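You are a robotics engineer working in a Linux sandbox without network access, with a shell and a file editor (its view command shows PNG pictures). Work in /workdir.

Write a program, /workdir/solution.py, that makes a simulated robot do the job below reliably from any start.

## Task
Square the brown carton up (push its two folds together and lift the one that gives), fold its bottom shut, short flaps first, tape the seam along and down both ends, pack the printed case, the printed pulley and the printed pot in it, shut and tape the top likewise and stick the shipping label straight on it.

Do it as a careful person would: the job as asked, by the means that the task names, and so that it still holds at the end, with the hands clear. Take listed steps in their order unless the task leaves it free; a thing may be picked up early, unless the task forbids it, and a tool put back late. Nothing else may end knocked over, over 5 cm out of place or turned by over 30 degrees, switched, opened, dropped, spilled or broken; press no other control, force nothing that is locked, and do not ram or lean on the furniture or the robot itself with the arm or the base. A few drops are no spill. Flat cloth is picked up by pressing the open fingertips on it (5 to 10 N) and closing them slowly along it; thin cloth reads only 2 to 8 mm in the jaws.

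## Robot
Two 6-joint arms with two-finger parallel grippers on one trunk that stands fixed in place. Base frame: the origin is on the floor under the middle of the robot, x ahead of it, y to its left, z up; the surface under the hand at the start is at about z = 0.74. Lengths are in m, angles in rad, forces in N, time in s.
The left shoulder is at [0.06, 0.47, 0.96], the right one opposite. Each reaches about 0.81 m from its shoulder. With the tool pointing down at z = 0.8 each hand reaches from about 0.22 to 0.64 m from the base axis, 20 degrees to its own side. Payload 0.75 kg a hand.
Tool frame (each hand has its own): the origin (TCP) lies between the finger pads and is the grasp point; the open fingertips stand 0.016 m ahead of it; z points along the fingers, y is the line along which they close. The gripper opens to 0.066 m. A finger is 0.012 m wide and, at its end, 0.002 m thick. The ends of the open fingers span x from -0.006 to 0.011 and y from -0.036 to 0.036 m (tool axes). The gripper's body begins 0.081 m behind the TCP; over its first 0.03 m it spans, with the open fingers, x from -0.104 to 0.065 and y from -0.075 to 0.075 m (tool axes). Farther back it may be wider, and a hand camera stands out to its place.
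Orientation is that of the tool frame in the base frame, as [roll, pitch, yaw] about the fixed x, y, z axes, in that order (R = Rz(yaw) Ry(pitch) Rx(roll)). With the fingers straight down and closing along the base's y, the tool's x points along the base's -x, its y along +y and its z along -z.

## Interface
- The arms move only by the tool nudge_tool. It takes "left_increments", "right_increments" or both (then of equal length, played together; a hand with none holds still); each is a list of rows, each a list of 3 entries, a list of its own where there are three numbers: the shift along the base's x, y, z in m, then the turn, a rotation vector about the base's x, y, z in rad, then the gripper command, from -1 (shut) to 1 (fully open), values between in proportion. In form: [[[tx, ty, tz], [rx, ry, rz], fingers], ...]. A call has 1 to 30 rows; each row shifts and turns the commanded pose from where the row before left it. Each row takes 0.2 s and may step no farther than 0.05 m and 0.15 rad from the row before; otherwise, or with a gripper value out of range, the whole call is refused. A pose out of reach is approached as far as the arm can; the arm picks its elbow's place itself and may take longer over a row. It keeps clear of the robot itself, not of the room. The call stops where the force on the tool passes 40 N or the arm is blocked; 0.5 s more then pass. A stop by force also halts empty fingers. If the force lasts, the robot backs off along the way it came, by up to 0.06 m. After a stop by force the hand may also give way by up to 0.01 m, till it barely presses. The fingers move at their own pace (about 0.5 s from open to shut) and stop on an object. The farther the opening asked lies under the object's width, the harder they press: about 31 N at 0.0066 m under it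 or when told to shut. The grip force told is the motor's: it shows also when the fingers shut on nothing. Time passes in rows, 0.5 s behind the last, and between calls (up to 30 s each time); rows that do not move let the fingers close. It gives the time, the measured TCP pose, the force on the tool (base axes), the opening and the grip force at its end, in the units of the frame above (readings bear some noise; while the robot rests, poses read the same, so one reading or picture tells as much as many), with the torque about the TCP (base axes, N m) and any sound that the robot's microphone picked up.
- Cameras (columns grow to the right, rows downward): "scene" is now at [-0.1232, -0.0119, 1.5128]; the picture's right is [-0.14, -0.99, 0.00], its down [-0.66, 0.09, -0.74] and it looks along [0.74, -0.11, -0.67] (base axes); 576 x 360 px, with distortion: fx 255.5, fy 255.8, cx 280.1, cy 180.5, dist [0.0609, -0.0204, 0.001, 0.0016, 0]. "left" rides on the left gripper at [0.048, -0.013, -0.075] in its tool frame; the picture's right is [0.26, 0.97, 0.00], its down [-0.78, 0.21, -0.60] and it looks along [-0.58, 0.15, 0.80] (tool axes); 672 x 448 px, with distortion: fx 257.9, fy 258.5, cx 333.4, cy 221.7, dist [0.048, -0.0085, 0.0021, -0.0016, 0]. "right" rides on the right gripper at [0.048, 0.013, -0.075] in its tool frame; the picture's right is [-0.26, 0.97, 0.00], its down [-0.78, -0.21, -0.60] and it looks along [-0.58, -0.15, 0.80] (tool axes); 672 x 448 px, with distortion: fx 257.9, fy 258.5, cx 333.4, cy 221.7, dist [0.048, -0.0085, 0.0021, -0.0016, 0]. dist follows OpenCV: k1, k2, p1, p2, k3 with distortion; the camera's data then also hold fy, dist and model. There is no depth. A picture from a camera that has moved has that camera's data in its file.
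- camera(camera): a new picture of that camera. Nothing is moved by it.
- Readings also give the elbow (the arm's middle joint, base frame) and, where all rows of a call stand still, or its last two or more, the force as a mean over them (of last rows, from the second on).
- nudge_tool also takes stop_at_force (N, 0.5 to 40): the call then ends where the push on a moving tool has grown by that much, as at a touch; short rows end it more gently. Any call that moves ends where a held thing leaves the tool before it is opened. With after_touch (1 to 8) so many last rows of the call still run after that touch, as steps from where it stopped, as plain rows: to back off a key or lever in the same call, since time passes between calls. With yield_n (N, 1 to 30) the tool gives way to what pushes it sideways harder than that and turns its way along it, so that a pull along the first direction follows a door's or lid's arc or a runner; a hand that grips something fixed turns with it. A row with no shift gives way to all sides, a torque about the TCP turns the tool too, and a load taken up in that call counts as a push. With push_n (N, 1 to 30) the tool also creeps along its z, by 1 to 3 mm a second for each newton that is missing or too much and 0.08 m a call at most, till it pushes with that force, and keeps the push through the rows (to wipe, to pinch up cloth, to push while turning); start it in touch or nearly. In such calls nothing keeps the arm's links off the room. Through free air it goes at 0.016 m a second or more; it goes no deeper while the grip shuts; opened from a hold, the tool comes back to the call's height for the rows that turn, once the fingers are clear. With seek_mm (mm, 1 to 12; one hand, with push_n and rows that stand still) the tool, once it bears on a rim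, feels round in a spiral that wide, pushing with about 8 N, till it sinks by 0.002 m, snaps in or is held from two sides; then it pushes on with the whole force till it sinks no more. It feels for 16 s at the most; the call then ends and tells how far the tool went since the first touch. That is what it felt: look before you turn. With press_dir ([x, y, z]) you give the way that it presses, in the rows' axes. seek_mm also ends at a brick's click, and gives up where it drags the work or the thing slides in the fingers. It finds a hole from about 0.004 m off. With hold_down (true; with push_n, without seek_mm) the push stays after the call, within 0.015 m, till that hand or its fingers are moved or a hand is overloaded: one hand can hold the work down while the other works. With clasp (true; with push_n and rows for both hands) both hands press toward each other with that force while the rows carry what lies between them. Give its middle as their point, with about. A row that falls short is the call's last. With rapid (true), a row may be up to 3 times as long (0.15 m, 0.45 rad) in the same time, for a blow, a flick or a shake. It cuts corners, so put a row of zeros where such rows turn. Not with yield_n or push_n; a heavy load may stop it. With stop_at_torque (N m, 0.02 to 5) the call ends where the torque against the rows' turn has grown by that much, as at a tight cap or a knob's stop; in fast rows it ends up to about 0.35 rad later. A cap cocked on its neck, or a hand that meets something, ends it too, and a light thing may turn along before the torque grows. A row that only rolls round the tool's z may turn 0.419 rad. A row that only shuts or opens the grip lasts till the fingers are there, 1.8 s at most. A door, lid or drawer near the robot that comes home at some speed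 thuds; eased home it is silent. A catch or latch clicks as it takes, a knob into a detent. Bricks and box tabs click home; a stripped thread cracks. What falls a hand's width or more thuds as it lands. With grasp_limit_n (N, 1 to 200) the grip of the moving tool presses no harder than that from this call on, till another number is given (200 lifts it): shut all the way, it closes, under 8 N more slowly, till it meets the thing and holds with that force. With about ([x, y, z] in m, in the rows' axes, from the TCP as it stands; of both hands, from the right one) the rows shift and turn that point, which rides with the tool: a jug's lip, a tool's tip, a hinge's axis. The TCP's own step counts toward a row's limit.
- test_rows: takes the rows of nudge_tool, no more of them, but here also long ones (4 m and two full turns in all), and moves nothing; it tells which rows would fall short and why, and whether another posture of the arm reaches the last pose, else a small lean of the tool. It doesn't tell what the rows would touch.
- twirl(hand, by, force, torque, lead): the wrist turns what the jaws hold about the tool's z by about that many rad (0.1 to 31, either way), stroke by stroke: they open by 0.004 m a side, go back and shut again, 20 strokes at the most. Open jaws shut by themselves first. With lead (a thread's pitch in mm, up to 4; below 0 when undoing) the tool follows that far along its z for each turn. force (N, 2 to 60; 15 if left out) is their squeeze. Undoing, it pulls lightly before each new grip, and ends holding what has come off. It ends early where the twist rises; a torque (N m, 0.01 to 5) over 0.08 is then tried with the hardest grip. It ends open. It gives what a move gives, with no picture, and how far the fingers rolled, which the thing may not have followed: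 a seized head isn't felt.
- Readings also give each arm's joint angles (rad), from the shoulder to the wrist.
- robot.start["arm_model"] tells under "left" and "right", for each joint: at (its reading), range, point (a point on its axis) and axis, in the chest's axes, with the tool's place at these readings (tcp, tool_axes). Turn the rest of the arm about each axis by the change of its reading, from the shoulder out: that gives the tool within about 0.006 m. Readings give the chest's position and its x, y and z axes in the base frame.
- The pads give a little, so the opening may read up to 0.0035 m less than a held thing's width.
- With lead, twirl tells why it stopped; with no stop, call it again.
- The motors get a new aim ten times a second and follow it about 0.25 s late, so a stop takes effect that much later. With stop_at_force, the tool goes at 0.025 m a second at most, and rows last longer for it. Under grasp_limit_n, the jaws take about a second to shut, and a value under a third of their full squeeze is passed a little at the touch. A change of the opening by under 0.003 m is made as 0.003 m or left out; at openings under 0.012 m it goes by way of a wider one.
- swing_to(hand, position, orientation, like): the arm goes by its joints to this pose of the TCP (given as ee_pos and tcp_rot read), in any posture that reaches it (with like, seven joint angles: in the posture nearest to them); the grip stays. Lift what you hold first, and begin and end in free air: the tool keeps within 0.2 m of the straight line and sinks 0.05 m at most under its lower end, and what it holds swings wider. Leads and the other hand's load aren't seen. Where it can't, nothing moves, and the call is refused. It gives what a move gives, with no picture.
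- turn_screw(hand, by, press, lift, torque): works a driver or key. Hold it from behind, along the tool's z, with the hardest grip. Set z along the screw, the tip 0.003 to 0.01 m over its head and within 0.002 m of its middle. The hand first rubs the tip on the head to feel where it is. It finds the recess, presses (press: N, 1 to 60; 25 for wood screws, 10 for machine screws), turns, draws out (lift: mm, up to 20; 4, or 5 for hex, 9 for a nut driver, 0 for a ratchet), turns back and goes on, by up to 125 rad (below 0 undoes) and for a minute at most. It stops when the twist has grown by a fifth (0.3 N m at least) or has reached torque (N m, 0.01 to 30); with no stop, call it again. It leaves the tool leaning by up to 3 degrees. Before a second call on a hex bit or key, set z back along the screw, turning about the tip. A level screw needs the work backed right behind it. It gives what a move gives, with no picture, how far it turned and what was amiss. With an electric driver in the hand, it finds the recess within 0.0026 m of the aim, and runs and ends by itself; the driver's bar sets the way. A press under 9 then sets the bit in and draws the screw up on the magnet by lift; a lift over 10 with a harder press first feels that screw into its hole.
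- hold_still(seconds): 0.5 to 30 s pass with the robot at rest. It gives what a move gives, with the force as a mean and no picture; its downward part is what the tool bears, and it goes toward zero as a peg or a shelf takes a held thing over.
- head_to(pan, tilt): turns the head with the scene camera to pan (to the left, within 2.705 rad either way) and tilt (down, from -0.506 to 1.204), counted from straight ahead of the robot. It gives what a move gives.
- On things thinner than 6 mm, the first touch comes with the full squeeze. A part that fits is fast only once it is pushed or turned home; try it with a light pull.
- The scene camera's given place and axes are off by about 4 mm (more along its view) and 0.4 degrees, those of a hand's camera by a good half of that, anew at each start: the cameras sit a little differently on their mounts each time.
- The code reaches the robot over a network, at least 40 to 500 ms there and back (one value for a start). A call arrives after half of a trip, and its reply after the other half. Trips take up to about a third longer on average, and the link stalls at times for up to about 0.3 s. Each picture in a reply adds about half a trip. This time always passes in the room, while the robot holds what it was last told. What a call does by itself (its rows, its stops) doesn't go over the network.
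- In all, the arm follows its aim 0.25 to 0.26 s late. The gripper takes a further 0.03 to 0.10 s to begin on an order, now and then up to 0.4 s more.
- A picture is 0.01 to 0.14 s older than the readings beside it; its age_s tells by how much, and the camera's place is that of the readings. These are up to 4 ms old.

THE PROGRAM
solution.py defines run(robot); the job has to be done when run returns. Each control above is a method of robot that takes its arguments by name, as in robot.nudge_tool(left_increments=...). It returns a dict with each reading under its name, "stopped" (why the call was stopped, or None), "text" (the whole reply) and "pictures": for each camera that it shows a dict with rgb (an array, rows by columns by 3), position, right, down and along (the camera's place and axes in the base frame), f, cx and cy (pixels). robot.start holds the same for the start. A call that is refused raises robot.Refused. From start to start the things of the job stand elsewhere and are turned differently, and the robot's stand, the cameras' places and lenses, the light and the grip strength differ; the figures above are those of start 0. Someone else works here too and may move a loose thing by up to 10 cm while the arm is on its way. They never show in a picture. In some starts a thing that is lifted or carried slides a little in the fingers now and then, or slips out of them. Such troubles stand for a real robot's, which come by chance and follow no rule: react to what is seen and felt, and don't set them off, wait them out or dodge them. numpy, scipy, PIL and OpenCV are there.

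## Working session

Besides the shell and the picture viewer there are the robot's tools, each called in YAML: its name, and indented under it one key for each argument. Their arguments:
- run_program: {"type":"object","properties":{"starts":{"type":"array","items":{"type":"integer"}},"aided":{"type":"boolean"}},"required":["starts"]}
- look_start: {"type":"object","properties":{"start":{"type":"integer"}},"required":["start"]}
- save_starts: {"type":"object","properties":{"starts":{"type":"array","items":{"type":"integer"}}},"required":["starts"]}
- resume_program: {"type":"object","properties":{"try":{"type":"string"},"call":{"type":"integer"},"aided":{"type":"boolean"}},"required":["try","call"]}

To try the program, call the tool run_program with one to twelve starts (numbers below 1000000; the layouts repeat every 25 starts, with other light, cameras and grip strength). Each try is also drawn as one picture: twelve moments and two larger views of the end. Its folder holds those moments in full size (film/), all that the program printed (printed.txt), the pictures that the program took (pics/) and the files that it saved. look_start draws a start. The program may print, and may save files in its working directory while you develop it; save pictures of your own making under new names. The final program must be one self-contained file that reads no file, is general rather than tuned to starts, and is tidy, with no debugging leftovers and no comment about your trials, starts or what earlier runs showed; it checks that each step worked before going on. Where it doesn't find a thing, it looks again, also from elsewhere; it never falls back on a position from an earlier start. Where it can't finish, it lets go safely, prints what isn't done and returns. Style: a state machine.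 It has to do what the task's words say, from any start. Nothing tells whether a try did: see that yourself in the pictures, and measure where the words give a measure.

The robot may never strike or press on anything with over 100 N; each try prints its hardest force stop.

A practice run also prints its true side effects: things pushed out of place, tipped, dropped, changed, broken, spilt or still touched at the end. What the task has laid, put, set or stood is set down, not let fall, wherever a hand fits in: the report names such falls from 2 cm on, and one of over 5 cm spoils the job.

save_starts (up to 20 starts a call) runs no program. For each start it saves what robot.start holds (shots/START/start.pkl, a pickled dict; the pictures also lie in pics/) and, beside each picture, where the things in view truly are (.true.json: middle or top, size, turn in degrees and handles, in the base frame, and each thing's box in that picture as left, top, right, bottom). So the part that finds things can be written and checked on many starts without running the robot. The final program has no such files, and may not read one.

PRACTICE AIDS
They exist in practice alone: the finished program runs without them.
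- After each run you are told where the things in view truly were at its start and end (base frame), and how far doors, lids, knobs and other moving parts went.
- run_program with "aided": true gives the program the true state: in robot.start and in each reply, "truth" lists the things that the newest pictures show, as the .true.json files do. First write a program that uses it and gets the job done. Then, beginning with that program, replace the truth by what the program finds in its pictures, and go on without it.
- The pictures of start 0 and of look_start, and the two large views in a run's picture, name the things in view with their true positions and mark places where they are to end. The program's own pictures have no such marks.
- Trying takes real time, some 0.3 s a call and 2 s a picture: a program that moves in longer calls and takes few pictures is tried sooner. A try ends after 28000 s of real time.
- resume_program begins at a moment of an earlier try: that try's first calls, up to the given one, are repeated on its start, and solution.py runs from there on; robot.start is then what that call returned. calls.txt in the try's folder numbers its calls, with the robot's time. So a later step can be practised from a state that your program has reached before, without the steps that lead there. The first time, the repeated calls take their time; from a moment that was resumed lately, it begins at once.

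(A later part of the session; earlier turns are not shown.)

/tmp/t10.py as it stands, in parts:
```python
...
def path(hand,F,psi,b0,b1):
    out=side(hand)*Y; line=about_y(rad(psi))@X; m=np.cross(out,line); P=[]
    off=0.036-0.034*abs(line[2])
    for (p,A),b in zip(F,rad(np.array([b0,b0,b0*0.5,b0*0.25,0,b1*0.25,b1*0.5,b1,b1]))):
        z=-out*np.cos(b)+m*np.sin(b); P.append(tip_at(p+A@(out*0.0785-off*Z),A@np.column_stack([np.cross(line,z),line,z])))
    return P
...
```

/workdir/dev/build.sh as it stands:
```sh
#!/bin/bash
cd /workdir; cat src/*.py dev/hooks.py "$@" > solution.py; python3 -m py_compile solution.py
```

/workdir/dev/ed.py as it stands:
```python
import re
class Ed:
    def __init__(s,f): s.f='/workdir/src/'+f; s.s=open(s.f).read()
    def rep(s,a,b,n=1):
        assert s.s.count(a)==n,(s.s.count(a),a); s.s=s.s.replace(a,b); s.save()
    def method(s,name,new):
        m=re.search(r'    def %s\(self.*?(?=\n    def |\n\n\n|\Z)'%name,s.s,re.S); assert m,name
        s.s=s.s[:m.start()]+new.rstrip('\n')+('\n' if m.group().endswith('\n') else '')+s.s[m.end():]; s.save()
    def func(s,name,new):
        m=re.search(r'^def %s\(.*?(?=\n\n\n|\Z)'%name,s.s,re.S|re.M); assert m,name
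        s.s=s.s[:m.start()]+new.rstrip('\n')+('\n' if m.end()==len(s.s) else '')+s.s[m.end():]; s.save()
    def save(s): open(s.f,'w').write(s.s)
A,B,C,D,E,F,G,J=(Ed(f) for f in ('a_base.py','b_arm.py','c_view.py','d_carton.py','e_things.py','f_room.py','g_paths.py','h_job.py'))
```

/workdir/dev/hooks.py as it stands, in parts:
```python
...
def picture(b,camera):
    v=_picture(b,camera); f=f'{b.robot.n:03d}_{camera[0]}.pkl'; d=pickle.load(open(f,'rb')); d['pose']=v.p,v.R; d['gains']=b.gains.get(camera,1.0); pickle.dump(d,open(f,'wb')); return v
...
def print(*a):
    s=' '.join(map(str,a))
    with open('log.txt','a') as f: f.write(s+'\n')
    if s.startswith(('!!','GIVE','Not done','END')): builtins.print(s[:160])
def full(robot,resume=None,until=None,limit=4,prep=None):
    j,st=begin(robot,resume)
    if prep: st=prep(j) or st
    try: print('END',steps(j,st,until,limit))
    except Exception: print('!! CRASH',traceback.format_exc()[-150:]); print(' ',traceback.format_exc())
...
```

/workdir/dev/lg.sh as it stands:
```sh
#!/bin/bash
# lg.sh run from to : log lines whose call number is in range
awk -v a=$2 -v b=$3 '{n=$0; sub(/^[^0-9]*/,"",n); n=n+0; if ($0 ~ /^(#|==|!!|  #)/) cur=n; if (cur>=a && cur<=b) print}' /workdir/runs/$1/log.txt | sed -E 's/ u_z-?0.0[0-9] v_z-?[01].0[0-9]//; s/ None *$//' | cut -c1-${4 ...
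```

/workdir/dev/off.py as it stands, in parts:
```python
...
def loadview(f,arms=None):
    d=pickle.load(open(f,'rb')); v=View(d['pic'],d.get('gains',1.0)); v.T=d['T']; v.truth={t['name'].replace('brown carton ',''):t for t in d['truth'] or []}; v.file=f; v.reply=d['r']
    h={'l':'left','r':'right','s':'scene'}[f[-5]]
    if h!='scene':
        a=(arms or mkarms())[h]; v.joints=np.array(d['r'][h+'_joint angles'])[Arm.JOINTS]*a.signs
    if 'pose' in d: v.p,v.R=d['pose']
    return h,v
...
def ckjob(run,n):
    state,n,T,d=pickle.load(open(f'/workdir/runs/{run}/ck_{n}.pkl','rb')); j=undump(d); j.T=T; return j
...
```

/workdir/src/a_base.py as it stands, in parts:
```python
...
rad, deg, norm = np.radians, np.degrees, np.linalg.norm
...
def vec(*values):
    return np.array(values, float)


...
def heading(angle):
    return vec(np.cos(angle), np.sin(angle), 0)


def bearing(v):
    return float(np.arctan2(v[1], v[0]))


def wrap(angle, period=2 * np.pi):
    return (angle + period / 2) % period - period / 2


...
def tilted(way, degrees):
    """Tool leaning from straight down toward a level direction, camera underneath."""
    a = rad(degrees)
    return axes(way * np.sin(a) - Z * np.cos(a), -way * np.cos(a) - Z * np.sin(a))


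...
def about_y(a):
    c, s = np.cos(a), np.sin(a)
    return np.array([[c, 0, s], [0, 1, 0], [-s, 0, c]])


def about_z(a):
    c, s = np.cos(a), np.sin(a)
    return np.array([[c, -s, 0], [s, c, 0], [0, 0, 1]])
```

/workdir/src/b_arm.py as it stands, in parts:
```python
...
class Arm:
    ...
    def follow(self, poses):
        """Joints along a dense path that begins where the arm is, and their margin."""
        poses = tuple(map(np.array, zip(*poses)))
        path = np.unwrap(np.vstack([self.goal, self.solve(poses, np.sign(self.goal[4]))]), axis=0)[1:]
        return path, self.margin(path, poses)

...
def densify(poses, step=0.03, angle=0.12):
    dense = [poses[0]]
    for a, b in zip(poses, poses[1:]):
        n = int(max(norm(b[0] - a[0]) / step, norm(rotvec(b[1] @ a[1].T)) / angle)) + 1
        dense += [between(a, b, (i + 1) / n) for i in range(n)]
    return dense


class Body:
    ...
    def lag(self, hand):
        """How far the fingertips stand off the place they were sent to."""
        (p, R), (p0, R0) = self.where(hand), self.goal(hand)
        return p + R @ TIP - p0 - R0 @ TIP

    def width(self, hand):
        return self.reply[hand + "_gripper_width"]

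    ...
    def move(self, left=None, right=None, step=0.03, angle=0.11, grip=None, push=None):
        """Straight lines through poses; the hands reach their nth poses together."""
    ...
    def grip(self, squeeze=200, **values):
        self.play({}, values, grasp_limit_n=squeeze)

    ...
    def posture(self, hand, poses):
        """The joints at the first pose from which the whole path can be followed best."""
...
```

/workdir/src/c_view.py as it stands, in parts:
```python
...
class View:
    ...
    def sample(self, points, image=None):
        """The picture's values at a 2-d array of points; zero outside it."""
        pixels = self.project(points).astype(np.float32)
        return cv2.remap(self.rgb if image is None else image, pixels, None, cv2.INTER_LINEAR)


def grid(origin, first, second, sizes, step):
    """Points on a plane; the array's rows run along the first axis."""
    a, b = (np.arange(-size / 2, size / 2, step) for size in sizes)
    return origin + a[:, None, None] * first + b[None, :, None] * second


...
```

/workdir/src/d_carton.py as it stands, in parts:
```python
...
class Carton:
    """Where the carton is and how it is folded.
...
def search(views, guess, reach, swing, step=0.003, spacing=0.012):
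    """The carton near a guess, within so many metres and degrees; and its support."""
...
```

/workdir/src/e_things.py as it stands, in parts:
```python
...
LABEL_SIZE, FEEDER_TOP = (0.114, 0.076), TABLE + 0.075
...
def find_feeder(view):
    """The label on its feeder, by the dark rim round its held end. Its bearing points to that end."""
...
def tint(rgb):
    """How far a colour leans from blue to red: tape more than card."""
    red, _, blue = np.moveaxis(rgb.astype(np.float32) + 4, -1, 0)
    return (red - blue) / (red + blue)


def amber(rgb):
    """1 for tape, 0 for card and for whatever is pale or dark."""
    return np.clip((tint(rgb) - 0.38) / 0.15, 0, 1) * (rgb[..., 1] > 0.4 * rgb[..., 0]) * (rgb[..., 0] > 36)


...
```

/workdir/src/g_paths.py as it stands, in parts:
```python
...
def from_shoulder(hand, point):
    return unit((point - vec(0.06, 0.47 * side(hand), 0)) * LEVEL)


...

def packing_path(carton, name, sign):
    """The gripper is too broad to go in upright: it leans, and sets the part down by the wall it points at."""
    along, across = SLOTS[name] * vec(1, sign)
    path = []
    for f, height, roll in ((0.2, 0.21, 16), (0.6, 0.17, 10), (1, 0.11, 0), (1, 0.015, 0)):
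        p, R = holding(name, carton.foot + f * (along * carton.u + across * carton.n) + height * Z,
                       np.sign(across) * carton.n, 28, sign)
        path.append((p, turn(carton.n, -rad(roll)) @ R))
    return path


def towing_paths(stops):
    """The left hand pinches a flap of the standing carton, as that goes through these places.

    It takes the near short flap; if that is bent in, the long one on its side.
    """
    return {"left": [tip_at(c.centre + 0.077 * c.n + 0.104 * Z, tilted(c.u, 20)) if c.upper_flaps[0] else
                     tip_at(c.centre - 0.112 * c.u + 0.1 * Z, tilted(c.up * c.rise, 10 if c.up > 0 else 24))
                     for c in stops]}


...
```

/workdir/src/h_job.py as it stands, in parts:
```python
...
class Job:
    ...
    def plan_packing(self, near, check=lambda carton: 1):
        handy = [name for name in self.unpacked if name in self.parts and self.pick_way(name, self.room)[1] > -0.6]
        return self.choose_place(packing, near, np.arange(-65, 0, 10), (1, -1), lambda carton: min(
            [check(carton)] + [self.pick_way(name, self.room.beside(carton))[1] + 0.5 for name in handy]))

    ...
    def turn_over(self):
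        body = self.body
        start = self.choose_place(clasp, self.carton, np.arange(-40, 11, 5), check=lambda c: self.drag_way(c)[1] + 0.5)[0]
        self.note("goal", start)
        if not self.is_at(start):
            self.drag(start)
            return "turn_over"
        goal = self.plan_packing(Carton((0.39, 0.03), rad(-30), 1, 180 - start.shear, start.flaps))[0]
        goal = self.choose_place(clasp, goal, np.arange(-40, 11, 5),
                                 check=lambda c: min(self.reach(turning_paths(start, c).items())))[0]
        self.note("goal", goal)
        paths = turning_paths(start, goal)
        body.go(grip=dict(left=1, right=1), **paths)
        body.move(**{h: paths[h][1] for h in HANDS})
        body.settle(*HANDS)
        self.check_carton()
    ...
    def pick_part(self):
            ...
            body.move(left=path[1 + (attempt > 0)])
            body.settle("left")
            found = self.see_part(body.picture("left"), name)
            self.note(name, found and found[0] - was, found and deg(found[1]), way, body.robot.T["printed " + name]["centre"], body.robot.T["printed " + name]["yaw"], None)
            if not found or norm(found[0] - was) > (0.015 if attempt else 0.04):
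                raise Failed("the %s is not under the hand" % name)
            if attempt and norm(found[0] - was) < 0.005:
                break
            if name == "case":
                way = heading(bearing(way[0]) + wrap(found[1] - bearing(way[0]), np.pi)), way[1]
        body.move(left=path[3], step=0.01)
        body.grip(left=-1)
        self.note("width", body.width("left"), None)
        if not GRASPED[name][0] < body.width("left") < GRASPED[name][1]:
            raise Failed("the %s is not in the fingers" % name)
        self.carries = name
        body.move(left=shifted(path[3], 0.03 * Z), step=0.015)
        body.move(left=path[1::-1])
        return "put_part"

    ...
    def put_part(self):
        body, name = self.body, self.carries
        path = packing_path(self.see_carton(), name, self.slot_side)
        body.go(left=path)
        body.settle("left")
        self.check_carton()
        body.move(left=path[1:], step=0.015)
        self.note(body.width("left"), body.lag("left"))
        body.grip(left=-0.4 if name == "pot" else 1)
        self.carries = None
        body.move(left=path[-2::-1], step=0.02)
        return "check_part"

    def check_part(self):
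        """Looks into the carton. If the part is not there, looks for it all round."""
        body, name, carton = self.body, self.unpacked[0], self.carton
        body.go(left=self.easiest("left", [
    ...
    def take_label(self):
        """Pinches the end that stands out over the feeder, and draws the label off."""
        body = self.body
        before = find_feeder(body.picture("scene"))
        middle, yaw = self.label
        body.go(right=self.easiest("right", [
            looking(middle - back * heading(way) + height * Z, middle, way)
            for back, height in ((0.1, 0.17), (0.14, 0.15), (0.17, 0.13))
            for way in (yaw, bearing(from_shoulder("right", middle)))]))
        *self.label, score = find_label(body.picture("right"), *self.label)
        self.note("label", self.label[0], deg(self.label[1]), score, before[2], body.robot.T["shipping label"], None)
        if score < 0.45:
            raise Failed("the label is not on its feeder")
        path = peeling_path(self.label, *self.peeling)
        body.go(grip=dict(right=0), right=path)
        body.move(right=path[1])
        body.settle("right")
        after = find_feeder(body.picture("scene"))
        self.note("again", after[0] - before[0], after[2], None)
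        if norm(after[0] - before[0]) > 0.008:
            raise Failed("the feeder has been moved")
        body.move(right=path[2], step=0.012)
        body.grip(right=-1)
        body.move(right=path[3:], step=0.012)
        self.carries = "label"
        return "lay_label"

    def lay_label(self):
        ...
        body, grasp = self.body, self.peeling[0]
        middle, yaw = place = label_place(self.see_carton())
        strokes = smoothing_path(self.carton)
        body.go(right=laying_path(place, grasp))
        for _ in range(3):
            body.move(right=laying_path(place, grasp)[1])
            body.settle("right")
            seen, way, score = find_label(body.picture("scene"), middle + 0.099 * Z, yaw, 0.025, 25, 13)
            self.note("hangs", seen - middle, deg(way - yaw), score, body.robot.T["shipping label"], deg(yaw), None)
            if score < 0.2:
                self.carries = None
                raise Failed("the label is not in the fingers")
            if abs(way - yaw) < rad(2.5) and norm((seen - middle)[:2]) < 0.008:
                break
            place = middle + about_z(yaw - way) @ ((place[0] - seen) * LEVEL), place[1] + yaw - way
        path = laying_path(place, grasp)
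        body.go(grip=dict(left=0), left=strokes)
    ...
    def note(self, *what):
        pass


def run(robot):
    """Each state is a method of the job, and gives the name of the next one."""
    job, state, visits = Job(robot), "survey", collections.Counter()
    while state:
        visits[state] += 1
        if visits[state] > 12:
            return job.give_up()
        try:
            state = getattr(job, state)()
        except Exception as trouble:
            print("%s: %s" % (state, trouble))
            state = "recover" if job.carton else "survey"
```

View /tmp/v.png

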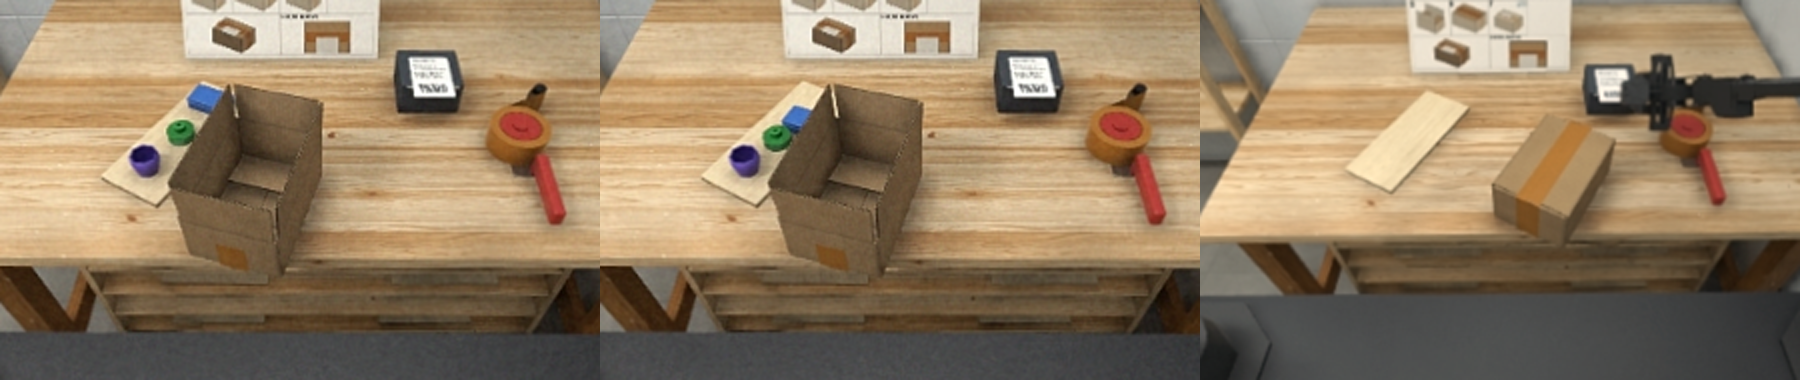

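```bash
cd /workdir; python3 - <<'E'
exec(open('/workdir/dev/ed.py').read())
J.rep('''            if name == "case":
                way = heading(bearing(way[0]) + wrap(found[1] - bearing(way[0]), np.pi)), way[1]
''','''            if name == "case":
                askew = wrap(found[1] - bearing(way[0]), np.pi)
                if abs(askew) > rad(15):
                    body.move(left=path[0])
                    return "pick_part"
                way = heading(bearing(way[0]) + askew), way[1]
''')
J.rep('''        before = find_feeder(body.picture("scene"))
''','''        before = body.picture("scene")
''')
J.rep(", score, before[2], body.robot",", score, body.robot")
J.rep('''        after = find_feeder(body.picture("scene"))
        self.note("again", after[0] - before[0], after[2], None)
        if norm(after[0] - before[0]) > 0.008:
''','''        bare = uncovered(before, body.picture("scene"), grid(middle, X, Y, (0.16, 0.16), 0.003))
        self.note("again", bare, None)
        if bare > 0.025:
''')
E.rep('''def amber(rgb):''','''def uncovered(before, after, points):
    """The share of these points where the table's wood has come to light between two pictures."""
    was, now = before.sample(points), after.sample(points)
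    return ((tint(was) < 0.08) & (tint(now) > 0.15) & (now[..., 0] > 100)).mean()


def amber(rgb):''')
J.rep("visits[state] > 12","visits[state] > 16")
E
cat > /tmp/a.py <<'E'
exec(open('/workdir/dev/off.py').read())
import re
for run in sorted(glob.glob('/workdir/runs/13[5-7]_start*')):
    L=open(run+'/log.txt').read()
    m=re.search(r'== #(\d+) t=\d+ take_label\n#\d+ label \[ *(\d+) +(-?\d+).*\n#(\d+) again',L)
    if not m: continue
    a=loadview(f'{run}/{int(m[1])+1:03d}_s.pkl')[1]; b=loadview(f'{run}/{int(m[4]):03d}_s.pkl')[1]
    P=grid(vec(int(m[2])/1e3,int(m[3])/1e3,FEEDER_TOP),X,Y,(0.16,0.16),0.003)
    o=[uncovered(a,b,P)]
    for d in (0.01*X,-0.01*X,0.01*Y,-0.01*Y,0.03*Y,-0.03*Y):
        was,now=a.sample(P),b.sample(P-d); o.append(((tint(was) < 0.08) & (tint(now) > 0.15) & (now[..., 0] > 100)).mean())
    print(run[-7:],(100*np.array(o)).round(1))
E
OMP_NUM_THREADS=1 python3 /tmp/a.py; dev/lg.sh 137_start49 300 470 170 | grep -v "span\|feeder"
```

```text
start44 [ 0.   0.   0.1  1.4  1.5 10.9 13.5]
start45 [ 0.   0.3  0.   1.5  0.4 12.1 10.4]
start46 [ 0.   0.   0.   1.5  2.   9.8 14.2]
start47 [ 0.   0.   0.   1.8  2.3 10.9 14.7]
start48 [ 0.   0.   0.   1.8  0.  10.7  7.3]
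start55 [ 0.   0.1  0.   2.9  2.2 10.4 10. ]
start68 [ 0.   0.   0.   1.4  1.6  9.2 13.2]
tart115 [ 0.   0.   0.   0.3  2.4  2.6 14.6]
tart126 [ 0.   0.   0.6  2.2  2.5 10.3 14.4]
start49 [ 0.   0.   0.   1.7  1.  11.8 12.2]
start50 [0.  0.  0.  1.7 1.4 9.9 9.8]
start52 [ 0.   0.1  0.   1.   0.3 10.3  9.5]
#301 width 0.0506
== #303 t=485 put_part
#304 see C[398  37]y-37s91 0.541  T:[400  42 792] y143 s89 B94/93/90/90
#308 check 0.84  T:[400  42 792] y143 s89 B94/93/90/90
  #309>> the left wrist leant on something, up to 19 N
#309 0.0506 [  5 -11  28]  T:[399  40 795] y143 s89 B94/93/90/90
  #310>> the left wrist leant on something, up to 22 N
  #311>> the left wrist leant on something, up to 22 N
== #311 t=500 check_part
#314 case 43.3 T[412  38 761]y-120t7  T:[400  41 792] y143 s89 B92/92/90/90
#316 see C[399  37]y-37s91 0.541 
== #316 t=513 seek_part
== #317 t=513 pick_part
#317 pick (array([ 0.903, -0.43 ,  0.   ]), 25) 1
#321 pulley [1 8 0] 107 (array([ 0.903, -0.43 ,  0.   ]), 25) [0.518, 0.256, 0.764] 147
#323 pulley [30 43  0] 85.3 (array([ 0.903, -0.43 ,  0.   ]), 25) [0.549, 0.298, 0.764] 147
!! FAILED 323 pick_part the pulley is not under the hand
== #323 t=520 recover
== #330 t=530 take_stock
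#332 see C[400  37]y-37s91 0.54 
== #332 t=530 place_open
#332 goal C[400  37]y-37s91 0.947 
== #332 t=530 seek_part
== #333 t=530 pick_part
#333 pick (array([ 0.94 , -0.341,  0.   ]), 25) 1
#339 pulley [-1  9  0] 94 (array([ 0.94 , -0.341,  0.   ]), 25) [0.549, 0.298, 0.764] 147
#344 pulley [0 1 0] 93.4 (array([ 0.94 , -0.341,  0.   ]), 25) [0.549, 0.298, 0.764] 147
#346 width 0.0507
== #348 t=549 put_part
#349 see C[400  37]y-38s91 0.526  T:[400  41 792] y143 s89 B92/92/90/90
#351 check 0.885  T:[400  41 792] y143 s89 B92/92/90/90
#352 0.051 [-2 -4 12]  T:[400  41 792] y143 s89 B90/92/90/90
== #354 t=561 check_part
#356 pulley 23.5 T[346  27 775]y30t29  T:[400  41 792] y143 s89 B91/92/90/90
#358 see C[400  37]y-37s91 0.539 
== #358 t=569 seek_part
== #359 t=569 check_part
#361 pot 0 T[467 176 769]y147t0  T:[400  41 792] y143 s89 B91/92/90/90
== #363 t=580 pick_part
#363 pick (array([-0.599, -0.801,  0.   ]), 25) 1
#366 pot [0 6 0] 167 (array([-0.599, -0.801,  0.   ]), 25) [0.467, 0.176, 0.769] 147
#368 pot [0 1 0] 173 (array([-0.599, -0.801,  0.   ]), 25) [0.467, 0.176, 0.769] 147
#370 width 0.0074
== #372 t=594 put_part
#373 see C[400  37]y-37s91 0.521  T:[401  41 792] y143 s89 B91/92/?/90
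#376 check 0.901  T:[400  41 792] y143 s89 B91/92/90/90
#377 0.0066 [ 5 -9 23]  T:[400  41 792] y143 s89 B90/91/90/90
== #379 t=606 check_part
#381 pot 23.9 T[398 -14 792]y142t19  T:[401  41 792] y143 s89 B90/?/90/90
#383 see C[399  36]y-37s91 0.539 
== #383 t=613 place_open
#383 goal C[450 -90]y-30s91 1 
#389 check 0.956  T:[400  41 792] y143 s89 B?/90/90/90
#397 see C[448 -95]y-30s88 0.49 
#397 see C[448 -93]y-29s85 0.495 
== #397 t=638 fold_short
#403 check 0.886  T:[449 -88 792] y149 s89 B90/90/90/?
#404 2 l:lag[-2  0  4] F[-10  19   1] r:lag[ 6 -7  7] F[-13 -10   1]  T:[450 -88 792] y149 s89 B90/90/90/90 T23/30/-0/1
#405 4 l:lag[ 5 -1  9] F[ 3 -2  7] r:lag[-1  1  6] F[1 0 8]  T:[450 -88 792] y149 s89 B90/90/90/90 T88/83/-0/1
#406 6 l:lag[8 2 8] F[ 4 -2  7] r:lag[ 0  7 23] F[-20 -10  19]  T:[453 -85 792] y151 s89 B90/90/90/90 T105/123/-0/1
#407 0.0083 0.0427 l:lag[8 4 0] F[1 4 4] r:lag[-2 15 24] F[-13  -3  18]  T:[459 -82 792] y152 s89 B90/90/90/90 T107/172/-0/1
!! FAILED 409 fold_short a short flap has not gone down
== #409 t=663 recover
== #416 t=679 take_stock
#418 see C[450 -90]y-31s91 0.525 
== #418 t=679 place_open
#418 goal C[450 -90]y-31s91 0.999 
== #418 t=679 fold_short
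#424 check 0.969  T:[455 -89 792] y149 s89 B90/90/90/? T63/102/-0/1
#425 2 l:lag[1 0 7] F[-9 18 -3] r:lag[-1  1  3] F[-18  -9  -3]  T:[455 -89 792] y149 s89 B90/90/90/90 T63/102/-0/1
#426 4 l:lag[ 2 -1  7] F[ 2 -4  4] r:lag[0 1 5] F[2 0 6]  T:[455 -89 792] y149 s89 B90/90/90/90 T90/102/-0/1
#427 6 l:lag[ 3 -1  9] F[ 2 -1  5] r:lag[-1  5 19] F[-11  -6  17]  T:[457 -89 792] y150 s89 B90/90/90/90 T107/127/-0/1
#428 0.0075 0.0494 l:lag[ 8 -1  9] F[1 4 4] r:lag[-3 11 21] F[-12  -4  18]  T:[461 -86 792] y150 s89 B90/90/90/90 T108/172/-0/1
!! FAILED 430 fold_short a short flap has not gone down
== #430 t=706 recover
== #437 t=722 take_stock
#439 see C[453 -92]y-31s91 0.522 
== #439 t=722 place_open
#439 goal C[453 -92]y-31s91 0.99 
== #439 t=722 fold_short
#445 check 0.963  T:[461 -91 792] y148 s89 B90/90/90/? T64/105/-0/1
#446 2 l:lag[1 0 4] F[-9 18 -2] r:lag[0 0 6] F[-17  -8  -3]  T:[461 -91 792] y148 s89 B90/90/90/90 T64/105/-0/1
#447 4 l:lag[ 0 -1  5] F[ 2 -5  4] r:lag[1 1 7] F[3 0 6]  T:[461 -91 792] y148 s89 B90/90/90/90 T86/105/-0/1
#448 6 l:lag[2 0 4] F[ 4 -7  5] r:lag[-1  6 19] F[-7 -4 15]  T:[462 -90 792] y148 s89 B90/90/90/90 T107/135/-0/1
#449 0.0082 0.0499 l:lag[10  1  5] F[ 6 -2  3] r:lag[-3 12 20] F[-10  -1  16]  T:[466 -87 792] y148 s89 B90/90/90/90 T108/172/-0/1
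!! FAILED 451 fold_short a short flap has not gone down
== #451 t=750 recover
== #458 t=766 take_stock
#460 see C[461 -92]y-33s94 0.5 
== #460 t=766 place_open
#460 goal C[461 -92]y-33s94 0.781 
== #460 t=766 fold_short
#466 check 0.949  T:[466 -91 792] y147 s89 B90/90/90/? T64/105/-0/1
#467 2 l:lag[-1 -1  4] F[-10  19  -1] r:lag[-1  1  6] F[-18  -9  -3]  T:[466 -90 792] y147 s89 B90/90/90/90 T64/105/-0/1
#468 4 l:lag[ 0 -3  7] F[ 1 -4  5] r:lag[-1  3  4] F[5 4 5]  T:[466 -90 792] y147 s89 B90/90/90/90 T90/105/-0/1
#469 6 l:lag[ 2 -2  3] F[  7 -13   2] r:lag[-2  9 18] F[-1  1 14]  T:[468 -90 792] y147 s89 B90/90/90/90 T108/134/-0/1
#470 0.0083 0.0070 l:lag[-1 -2  1] F[ 3 -4  0] r:lag[ 4 -1  9] F[ 5  2 11]  T:[463 -91 792] y146 s89 B90/90/90/90 T172/172/-0/1
```

```bash
cd /workdir; cat > /tmp/a.py <<'E'
exec(open('/workdir/dev/off.py').read())
import re
for run in sorted(glob.glob('/workdir/runs/13[3-7]_start*')):
    L=open(run+'/log.txt').read(); o=''
    for m in re.finditer(r'== #(\d+) t=\d+ put_part\n((?:.*\n){1,14}?)#(\d+) (case|pulley|pot) [\d.]+ T\[ *(\d+) +(-?\d+) +(\d+)\]y(-?\d+)t(\d+) +T:\[ *(\d+) +(-?\d+) +\d+\] y(-?\d+)',L):
        j=ckjob(os.path.basename(run),m[1]); lag=re.search(r'#\d+ 0\.\d+ \[ *(-?\d+) +(-?\d+) +(-?\d+)\]',m[2]); 
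        if not lag: continue
        yaw=rad(float(m[12])); yaw=j.carton.yaw+wrap(yaw-j.carton.yaw,np.pi); d=vec(int(m[5])-int(m[10]),int(m[6])-int(m[11]),0)@about_z(yaw)
        if not o: o=f'{run[-11:]:11s} s{j.slot_side:+d} C{j.carton.centre[0]*1e3:.0f},{j.carton.centre[1]*1e3:.0f},{deg(yaw):.0f}'
        o+=f' | {m[4][:3]} lag{lag[3]:>3s}{"W" if "wrist leant" in m[2] else " "} ({d[0]:3.0f},{d[1]*j.slot_side:3.0f},{int(m[7])}) t{m[9]}'
    if o: print(o)
E
OMP_NUM_THREADS=1 python3 /tmp/a.py
```

```text
133_start37 s+1 C402,40,-29 | cas lag  6  (  3, 28,758) t0 | pul lag  8  (-27,-39,762) t7 | pot lag  1  ( 26,-37,766) t7
133_start38 s+1 C357,48,-31 | cas lag  5  ( -0, 34,758) t0 | pul lag  7  (-25,-35,762) t7 | pot lag -1  ( 27,-35,767) t8
133_start39 s+1 C395,60,-31 | cas lag 30W (  8, 22,758) t1 | pul lag 14  (-21,-46,766) t19 | pot lag  4  ( 19,-42,770) t22
133_start41 s+1 C336,46,-15 | cas lag  6  (  4, 33,758) t1 | pul lag  8  (-21,-40,764) t12 | pot lag -2  ( 27,-32,771) t18
133_start42 s+1 C412,50,-27 | cas lag  6  (  2, 31,758) t0 | pul lag  7  (-14,-37,762) t9 | pot lag  7  ( 28,-32,773) t46
133_start57 s+1 C361,81,-21 | cas lag  4  ( -0, 34,758) t0 | pul lag  6  (-27,-44,762) t7 | pot lag  1  ( 27,-40,766) t7
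136_start44 s+1 C370,78,-25 | cas lag  4  ( -0, 32,758) t0 | pul lag  7  (-27,-37,762) t8 | pot lag -2  ( 23,-32,767) t10
136_start45 s+1 C395,47,-28 | cas lag  4  (  5, 34,758) t0 | pul lag  6  (-23,-35,761) t6 | pot lag  0  ( 26,-35,766) t7
136_start46 s+1 C353,65,-25 | cas lag  4  ( -1, 33,758) t0 | pul lag  7  (-30,-39,762) t8 | pot lag  0  ( 21,-36,766) t6
136_start47 s+1 C353,74,-18 | cas lag  6  ( -5, 34,758) t0 | pul lag  8  (-21,-38,765) t16 | pot lag  4  ( 24,-34,767) t11
136_start48 s+1 C372,69,-24 | cas lag  5  (  0, 32,758) t0 | pul lag  6  (-24,-39,761) t6 | pot lag  0  ( 31,-36,767) t9
136_start55 s+1 C363,60,-24 | cas lag  4  (  4, 28,758) t0 | pul lag  7  (-29,-38,773) t30 | pot lag  0  ( 29,-34,766) t8
136_start68 s+1 C381,66,-23 | cas lag  3  (  7, 34,758) t0 | pul lag  6  (-21,-38,761) t6 | pot lag -1  ( 30,-33,766) t8
37_start115 s+1 C438,78,-25 | cas lag  6  (  9, 30,758) t1 | pul lag  9  (-12,-35,762) t8 | pot lag  0  ( 27,-39,769) t19
37_start126 s+1 C399,60,-25 | cas lag  2  (  2, 26,758) t0 | pul lag  7  (-32,-41,773) t29 | pot lag  2  ( 30,-37,767) t9
137_start49 s+1 C397,37,-37 | cas lag 28W ( 11,  5,761) t7 | pul lag 12  (-35,-44,775) t29 | pot lag 23  ( 31,-46,792) t19
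137_start50 s+1 C367,49,-20 | cas lag  3  (  6, 29,758) t0 | pul lag  6  (-31,-34,773) t30 | pot lag  3  ( 31,-35,767) t9
137_start52 s+1 C401,58,-28 | cas lag  4  (  4, 28,758) t0 | pul lag  7  (-29,-38,773) t29 | pot lag  1  ( 26,-35,766) t7
```

```bash
cd /workdir; cat > /tmp/a.py <<'E'
exec(open('/workdir/dev/off.py').read())
import re
for run in sorted(glob.glob('/workdir/runs/13[3-7]_start*')):
    L=open(run+'/log.txt').read(); o=''
    m=re.search(r'== #(\d+) t=\d+ put_part\n((?:.*\n){1,14}?)#(\d+) (case) ',L)
    if not m: continue
    j=ckjob(os.path.basename(run),m[1]); arm=j.body.arms['left']; path=packing_path(j.carton,'case',j.slot_side)
    arm.goal=j.body.posture('left',path); q,mg=arm.follow(densify(path)); p,R=path[-1]
    c=re.search(r'#(\d+) check [\d.]+ +T:\[ *(\d+) +(-?\d+) +\d+\] y(-?\d+)',m[2]); K=j.carton
    s=re.search(r'see C\[ *(\d+) +(-?\d+)\]y(-?\d+)',m[2])
    print(run[-11:],'W' if 'wrist leant' in m[2] else ' ',deg(q[-1]).round(),'est-true',((vec(int(s[1])-int(c[2]),int(s[2])-int(c[3]),0))@about_z(K.yaw))[:2].round(),int(s[3])-int(c[4])+180,re.search(r'#\d+ 0\.\d+ (\[.*?\])',m[2])[1], re.search(r'T\d+/\S+|$',m[2].split('\n')[-3])[0])
E
OMP_NUM_THREADS=1 python3 /tmp/a.py; grep -n "" runs/137_start49/calls.txt | sed -n 303,312p
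```

```text
133_start37   [ -57.   61.   48.   25.   86. -122.] est-true [3. 2.] 0 [ 1 -1  6] 
133_start38   [ -61.   53.   63.   25.   79. -128.] est-true [-1.  4.] 0 [2 0 5] 
133_start39 W [ -57.   55.   59.   25.   80. -124.] est-true [-7.  5.] 1 [  5 -12  30] 
133_start41   [ -62.   54.   61.   19.   86. -141.] est-true [5. 0.] -1 [1 1 6] 
133_start42   [ -56.   61.   48.   24.   86. -124.] est-true [4. 9.] 0 [ 2 -1  6] 
133_start57   [ -58.   50.   70.   22.   79. -136.] est-true [ 1. -7.] -1 [3 0 4] 
136_start44   [ -58.   50.   69.   24.   78. -132.] est-true [-1. -0.] 0 [2 1 4] 
136_start45   [ -58.   58.   53.   25.   84. -124.] est-true [11.  1.] -1 [3 0 4] 
136_start46   [ -60.   51.   68.   23.   80. -134.] est-true [-6. -1.] 1 [ 3 -1  4] 
136_start47   [ -59.   50.   69.   21.   80. -137.] est-true [4. 0.] 0 [2 2 6] 
136_start48   [ -58.   53.   64.   23.   81. -133.] est-true [0. 4.] 2 [1 0 5] 
136_start55   [ -59.   53.   64.   23.   80. -131.] est-true [-0.  1.] -2 [1 1 4] 
136_start68   [ -57.   54.   61.   23.   82. -131.] est-true [4. 1.] 0 [0 1 3] 
37_start115   [ -52.   59.   52.   25.   83. -121.] est-true [3. 5.] -2 [ 3 -1  6] 
37_start126   [ -56.   57.   55.   24.   84. -127.] est-true [-5. -2.] 0 [2 0 2] 
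137_start49 W [ -58.   59.   52.   26.   81. -118.] est-true [ 1. -5.] 0 [  5 -11  28] 
137_start50   [ -59.   56.   58.   22.   85. -133.] est-true [-0. -2.] 0 [2 0 3] 
137_start52   [ -56.   57.   55.   25.   82. -124.] est-true [-0. -1.] 0 [ 3 -1  4] 
303:303 484.7 s nudge_tool
304:304 484.8 s camera
305:305 490.7 s nudge_tool
306:306 491.5 s nudge_tool
307:307 492.6 s nudge_tool
308:308 492.7 s camera
309:309 496.5 s nudge_tool
310:310 497.5 s nudge_tool
311:311 500.5 s nudge_tool
312:312 507.1 s nudge_tool
```

```bash
cd /workdir; python3 - <<'E'
exec(open('/workdir/dev/ed.py').read())
J.rep('''        self.note(body.width("left"), body.lag("left"))
''','''        self.note(body.width("left"), body.lag("left"))
        p, R = path[-1]
        for angle in (7, 12):       # where the wrist has come down on a flap's edge, it bends that aside
            if body.lag("left")[2] > 0.013:
                body.move(left=(p, R @ about_y(-rad(angle))), step=0.01, angle=0.04)
                self.note("out", body.width("left"), body.lag("left"), body.robot.T["printed " + name], feel2(self))
                body.move(left=path[-1], step=0.01, angle=0.04)
                self.note("back", body.width("left"), body.lag("left"), body.robot.T["printed " + name], feel2(self))
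''')
E
cat >> dev/hooks.py <<'E'
def feel2(j): j.body.picture('scene'); j.body.picture('left'); return ''
E
python3 - <<'E'
exec(open('/workdir/dev/off.py').read())
R=tilted(Y,28); print(R[:,2],(R@about_y(-rad(7)))[:,2])
E
cat > /tmp/x.py <<'E'
def run(robot): full(robot,('137_start49',303),'fold_short',limit=2)
E
dev/build.sh /tmp/x.py
```

```text
[ 0.    0.47 -0.88] [ 0.    0.57 -0.82]
```

resume_program:
  try: "runs/137_start49"
  call: 303
  aided: true

```text
start 49: the program ran to its end; ended at 664 s after 130 calls; force stops 1, the hardest at 40 N; side effects: printed case was let fall 2 cm into its place; picture: runs/144_start49/film.png
truly, at the start (base frame, m): printed case middle [0.569, 0.336, 0.763], turned 153.0 degrees; brown carton inside top [0.457, -0.09, 0.818], turned -107.0 degrees; printed pulley middle [0.518, 0.256, 0.764], turned 147.0 degrees; printed pot middle [0.467, 0.176, 0.769], turned 147.0 degrees; shipping label middle [0.655, -0.334, 0.815], turned -85.0 degrees; brown carton back bottom flap middle [0.371, -0.22, 0.751], turned to 0.0 degrees (shut 90.0, open 0.0); brown carton front bottom flap middle [0.414, -0.077, 0.742], turned to 0.0 degrees (shut 90.0, open 0.0); brown carton left bottom flap middle [0.428, -0.044, 0.748], turned to 0.0 degrees (shut 90.0, open 0.0); parts board middle [0.518, 0.256, 0.744], turned 147.0 degrees; brown carton back wall middle [0.456, -0.246, 0.751], turned to 178.0 degrees (shut 90.0, open 0.0); brown carton left wall middle [0.509, -0.069, 0.748], turned to 2.0 degrees (shut 90.0, open 0.0); brown carton back top flap middle [0.541, -0.272, 0.751], turned to 0.0 degrees (shut 90.0, open 0.0); brown carton front top flap middle [0.584, -0.128, 0.742], turned to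 0.0 degrees (shut 90.0, open 0.0); brown carton left top flap middle [0.591, -0.093, 0.748], turned to 0.0 degrees (shut 90.0, open 0.0)
truly, at the end (base frame, m): brown carton middle [0.411, -0.155, 0.792], turned 149.0 degrees; printed case middle [0.462, -0.097, 0.76], turned -111.0 degrees; printed pulley middle [0.403, -0.114, 0.774], turned 46.0 degrees; printed pot middle [0.454, -0.146, 0.794], turned 139.0 degrees; shipping label middle [0.655, -0.334, 0.815], turned -85.0 degrees; brown carton front top flap middle [0.411, -0.156, 0.881], turned to -0.1 degrees (shut 90.0, open 0.0)
truly, parts that move: brown carton back bottom flap turns from 90 (shut) to 0 (open) degrees: 0 at the start, -3.6 to 91 on the way, 90.1 at the end; brown carton front bottom flap turns from 90 (shut) to 0 (open) degrees: 0 at the start, -1.7 to 91.2 on the way, 90.2 at the end; brown carton left bottom flap turns from 90 (shut) to 0 (open) degrees: 0 at the start, 0 to 172 on the way, 89.8 at the end; brown carton back wall turns from 90 (shut) to 0 (open) degrees: 178 at the start, 45 to 178 on the way, 91.1 at the end; brown carton left wall turns from 90 (shut) to 0 (open) degrees: 2 at the start, 2 to 135 on the way, 88.9 at the end; brown carton back top flap turns from 90 (shut) to 0 (open) degrees: 0 at the start, -15.7 to 2 on the way, -2.9 at the end; brown carton front top flap turns from 90 (shut) to 0 (open) degrees: 0 at the start, -1.3 to 4.4 on the way, -0.1 at the end; brown carton left top flap turns from 90 (shut) to 0 (open) degrees: 0 at the start, 0 to 0 on the way, 0 at the end
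!! FAILED 335 pick_part the pulley is not under the hand
END fold_short
```

```bash
cd /workdir; dev/lg.sh 144_start49 300 400 170 | grep -v "span\|feeder\|see \|=="
```

```text
#308 check 0.846  T:[400  42 792] y143 s89 B94/?/90/90
  #309>> the left wrist leant on something, up to 20 N
#309 0.0506 [  3 -12  29]  T:[399  40 795] y143 s89 B94/?/90/90
  #310>> the left wrist leant on something, up to 22 N
#312 out 0.0506 [  3 -20  38] T[412  29 807]y-120t11   T:[395  34 803] y143 s89 u_z0.00 v_z0.99 B94/93/90/90
  #313>> the left wrist leant on something, up to 25 N
#315 back 0.0506 [  2 -14  29] T[410  34 798]y-120t5   T:[398  39 798] y143 s89 B94/92/90/90
  #316>> the left wrist leant on something, up to 26 N
#318 out 0.0506 [  1 -23  44] T[411  27 813]y-120t15   T:[393  33 807] y142 s89 u_z0.00 v_z0.97 B94/92/90/90
  #319>> the left wrist leant on something, up to 27 N
#321 back 0.0506 [  1 -14  28] T[410  34 798]y-121t5   T:[399  40 799] y142 s89 u_z0.00 v_z0.99 B93/92/90/90 T-0/?/4/1
  #322>> the left wrist leant on something, up to 16 N
  #323>> the left wrist leant on something, up to 14 N
#326 case 17.9 T[407  32 761]y-121t6  T:[400  42 792] y141 s89 B91/?/90/90
#329 pick (array([ 0.903, -0.43 ,  0.   ]), 25) 1
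#333 pulley [0 8 0] 94.4 (array([ 0.903, -0.43 ,  0.   ]), 25) [0.518, 0.256, 0.764] 147
#335 pulley [30 43  0] 84.7 (array([ 0.903, -0.43 ,  0.   ]), 25) [0.549, 0.298, 0.764] 147
!! FAILED 335 pick_part the pulley is not under the hand
#344 goal C[400  37]y-39s91 0.888 
#345 pick (array([ 0.94 , -0.341,  0.   ]), 25) 1
#349 pulley [ 0 10  0] 119 (array([ 0.94 , -0.341,  0.   ]), 25) [0.549, 0.298, 0.764] 147
#351 pulley [0 1 0] 129 (array([ 0.94 , -0.341,  0.   ]), 25) [0.549, 0.298, 0.764] 147
#353 width 0.0506
#358 check 0.911  T:[400  42 792] y141 s89 B91/?/90/90
#359 0.051 [-1 -8 15]  T:[400  42 792] y141 s89 B90/?/90/90
#362 out 0.051 [ 1 -8 14] T[354  18 785]y38t7   T:[400  42 793] y141 s89 B90/91/90/90
#365 back 0.051 [ 0 -9 14] T[354  17 785]y37t13   T:[400  42 793] y141 s89 B90/91/90/90
  #366>> the left wrist leant on something, up to 7 N
#368 out 0.051 [ 2 -9 14] T[354  16 785]y37t5   T:[400  42 793] y142 s89 B90/90/90/90 T?/1/-0/-16
  #369>> the left wrist leant on something, up to 7 N
#371 back 0.051 [  1 -10  14] T[353  16 784]y38t14   T:[400  42 793] y141 s89 B90/90/90/90
#375 pulley 23.1 T[351  22 775]y37t38  T:[401  42 792] y142 s89 B90/?/90/90
#380 pot 0 T[467 176 769]y147t0  T:[401  42 792] y142 s89 B90/?/90/90
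#382 pick (array([-0.601, -0.799,  0.   ]), 25) 0.925
#388 pot [2 6 0] 170 (array([-0.601, -0.799,  0.   ]), 25) [0.467, 0.176, 0.769] 147
#391 pot [0 2 0] 169 (array([-0.601, -0.799,  0.   ]), 25) [0.467, 0.176, 0.769] 147
#393 width 0.0075
#400 check 0.899  T:[400  42 792] y141 s89 B90/?/90/90
```

```bash
cd /workdir; cat > /tmp/a.py <<'E'
exec(open('/workdir/dev/off.py').read())
from PIL import Image
ims=[]
for f in ('314_s','317_s'):
    h,v=loadview(f'/workdir/runs/144_start49/{f}.pkl'); ims.append(cv2.resize(v.rgb[100:300,130:350],None,fx=3,fy=3,interpolation=cv2.INTER_CUBIC))
h,v=loadview(f'/workdir/runs/144_start49/315_l.pkl'); ims.append(cv2.resize(v.rgb,(900,600)))
Image.fromarray(np.hstack(ims)).save('/tmp/v.png')
E
OMP_NUM_THREADS=1 python3 /tmp/a.py
```

```text
(no output)
```

View /tmp/v.png

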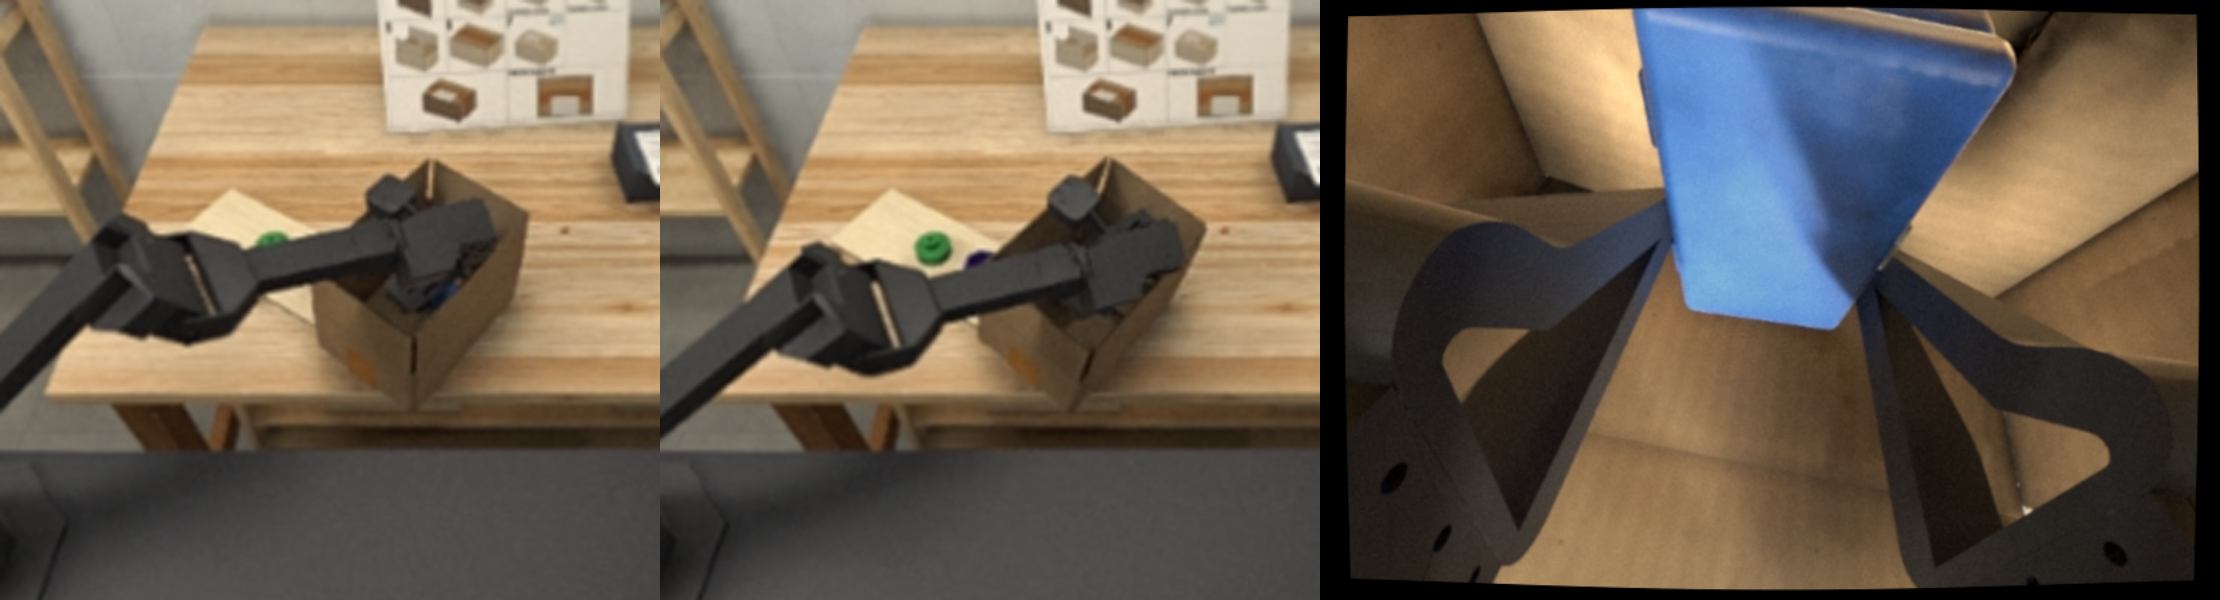

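```bash
cd /workdir; python3 - <<'E'
exec(open('/workdir/dev/ed.py').read())
s=open('/workdir/src/h_job.py').read()
a=s.index("        p, R = path[-1]\n        for angle in (7, 12)"); b=s.index('        body.grip(left=-0.4 if name == "pot"')
s=s[:a]+'''        if body.lag("left")[2] > 0.018:         # the wrist may have come down on a flap's edge
            path = packing_path(self.carton, name, self.slot_side, 23)
            body.move(left=path[-2:], step=0.015)
            self.note("again", body.width("left"), body.lag("left"), body.robot.T["printed " + name], feel2(self))
'''+s[b:]
open('/workdir/src/h_job.py','w').write(s)
exec(open('/workdir/dev/ed.py').read())
G.rep("def packing_path(carton, name, sign):","def packing_path(carton, name, sign, lean=28):")
G.rep("np.sign(across) * carton.n, 28, sign)","np.sign(across) * carton.n, lean, sign)")
G.rep('''def towing_paths(stops):''','''def wrist_room(carton):
    """Below 0 where the forearm lies so nearly along the carton that the wrist's motor is too broad for it."""
    return (deg(carton.yaw - bearing(from_shoulder("left", carton.centre - 0.064 * carton.n))) - 25) / 7


def towing_paths(stops):''')
J.rep("[check(carton)] + [self.pick_way","[check(carton), wrist_room(carton)] + [self.pick_way")
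J.rep("Carton((0.39, 0.03), rad(-30), 1,","Carton((0.39, 0.03), rad(-25), 1,")
E
cat > /tmp/x.py <<'E'
def run(robot): full(robot,('137_start49',303),'seek_part',limit=2)
E
dev/build.sh /tmp/x.py; cat dev/plans.py
```

```text
exec(open('/workdir/dev/off.py').read())
def f(c,e): return f'{c.centre[0]*100:.0f},{c.centre[1]*100:.0f},{deg(c.yaw):.0f}:{e:.1f}'.ljust(17)
for k in map(int,sys.argv[1:]):
    j=layout_job(k); o=f'{k:2d} '; t=time.time()
    try:
        g,j.slide,e=j.plan_opening(); o+=('  ' if j.is_at(g) else 'd ')+f(g,e); j.carton=tube=opened(g,j.slide,80)
        g,_,e=j.plan_closing(Carton((0.39,-0.06),rad(-30),-1,80),lambda c:j.room.clearance(shape(c))/0.015-1); o+='| '+f(g,e)+'%.1f '%j.reach([('left',stand_path(tube,g))])[0]; j.carton=g.folded(90,90).but(shear=90); j.taped=1
        gp=gun_path(j.gun); a=j.body.arms['right']; rs=np.sign(a.solve(gp[0],1)[5]); o+='g%.1f '%(a.margins(gp+swung(gp[-1],Hold().pose(j.carton,*TAPE_WAY[0]),rs))[0,0]/0.2)
        g,j.slot_side,e=j.plan_packing(Carton((0.39,0.03),rad(-30),1,90,j.carton.flaps)); g2,_,e2=j.choose_place(clasp,g,np.arange(-40,11,5),check=lambda c:min(j.reach(turning_paths(j.carton,c).items()))); o+='| '+f(g,e)+'%.1f '%j.reach(turning_paths(j.carton,g2).items())[0]; j.carton=g2
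        g,j.slot_side,e=j.plan_packing(j.carton,lambda c:j.drag_way(c)[1]+0.5); o+='  ' if j.is_at(g) else 't '; j.carton=g
        for n in j.unpacked: j.room.boxes.pop(n)
        j.unpacked=[]
        g,_,e=j.plan_closing(j.carton,lambda c:j.drag_way(c)[1]+0.5); o+='| '+('  ' if j.is_at(g) else 't ')+f(g,e); j.carton=g.folded(90,90); j.taped=2
        o+='g%.1f '%(a.margins(gp+swung(gp[-1],Hold().pose(j.carton,*TAPE_WAY[0]),rs))[0,0]/0.2)
        w,g=j.plan_labelling(); o+='| '+('  ' if j.is_at(g) else 'd ')+f(g,j.reach(labelling(g,w[0])[1])[0])+'%.1f'%j.reach([('right',peeling_path(j.label,*w))])[0]
    except Failed as e: o+='FAIL'
    print(o,'%.0fs'%(time.time()-t),flush=True)
```

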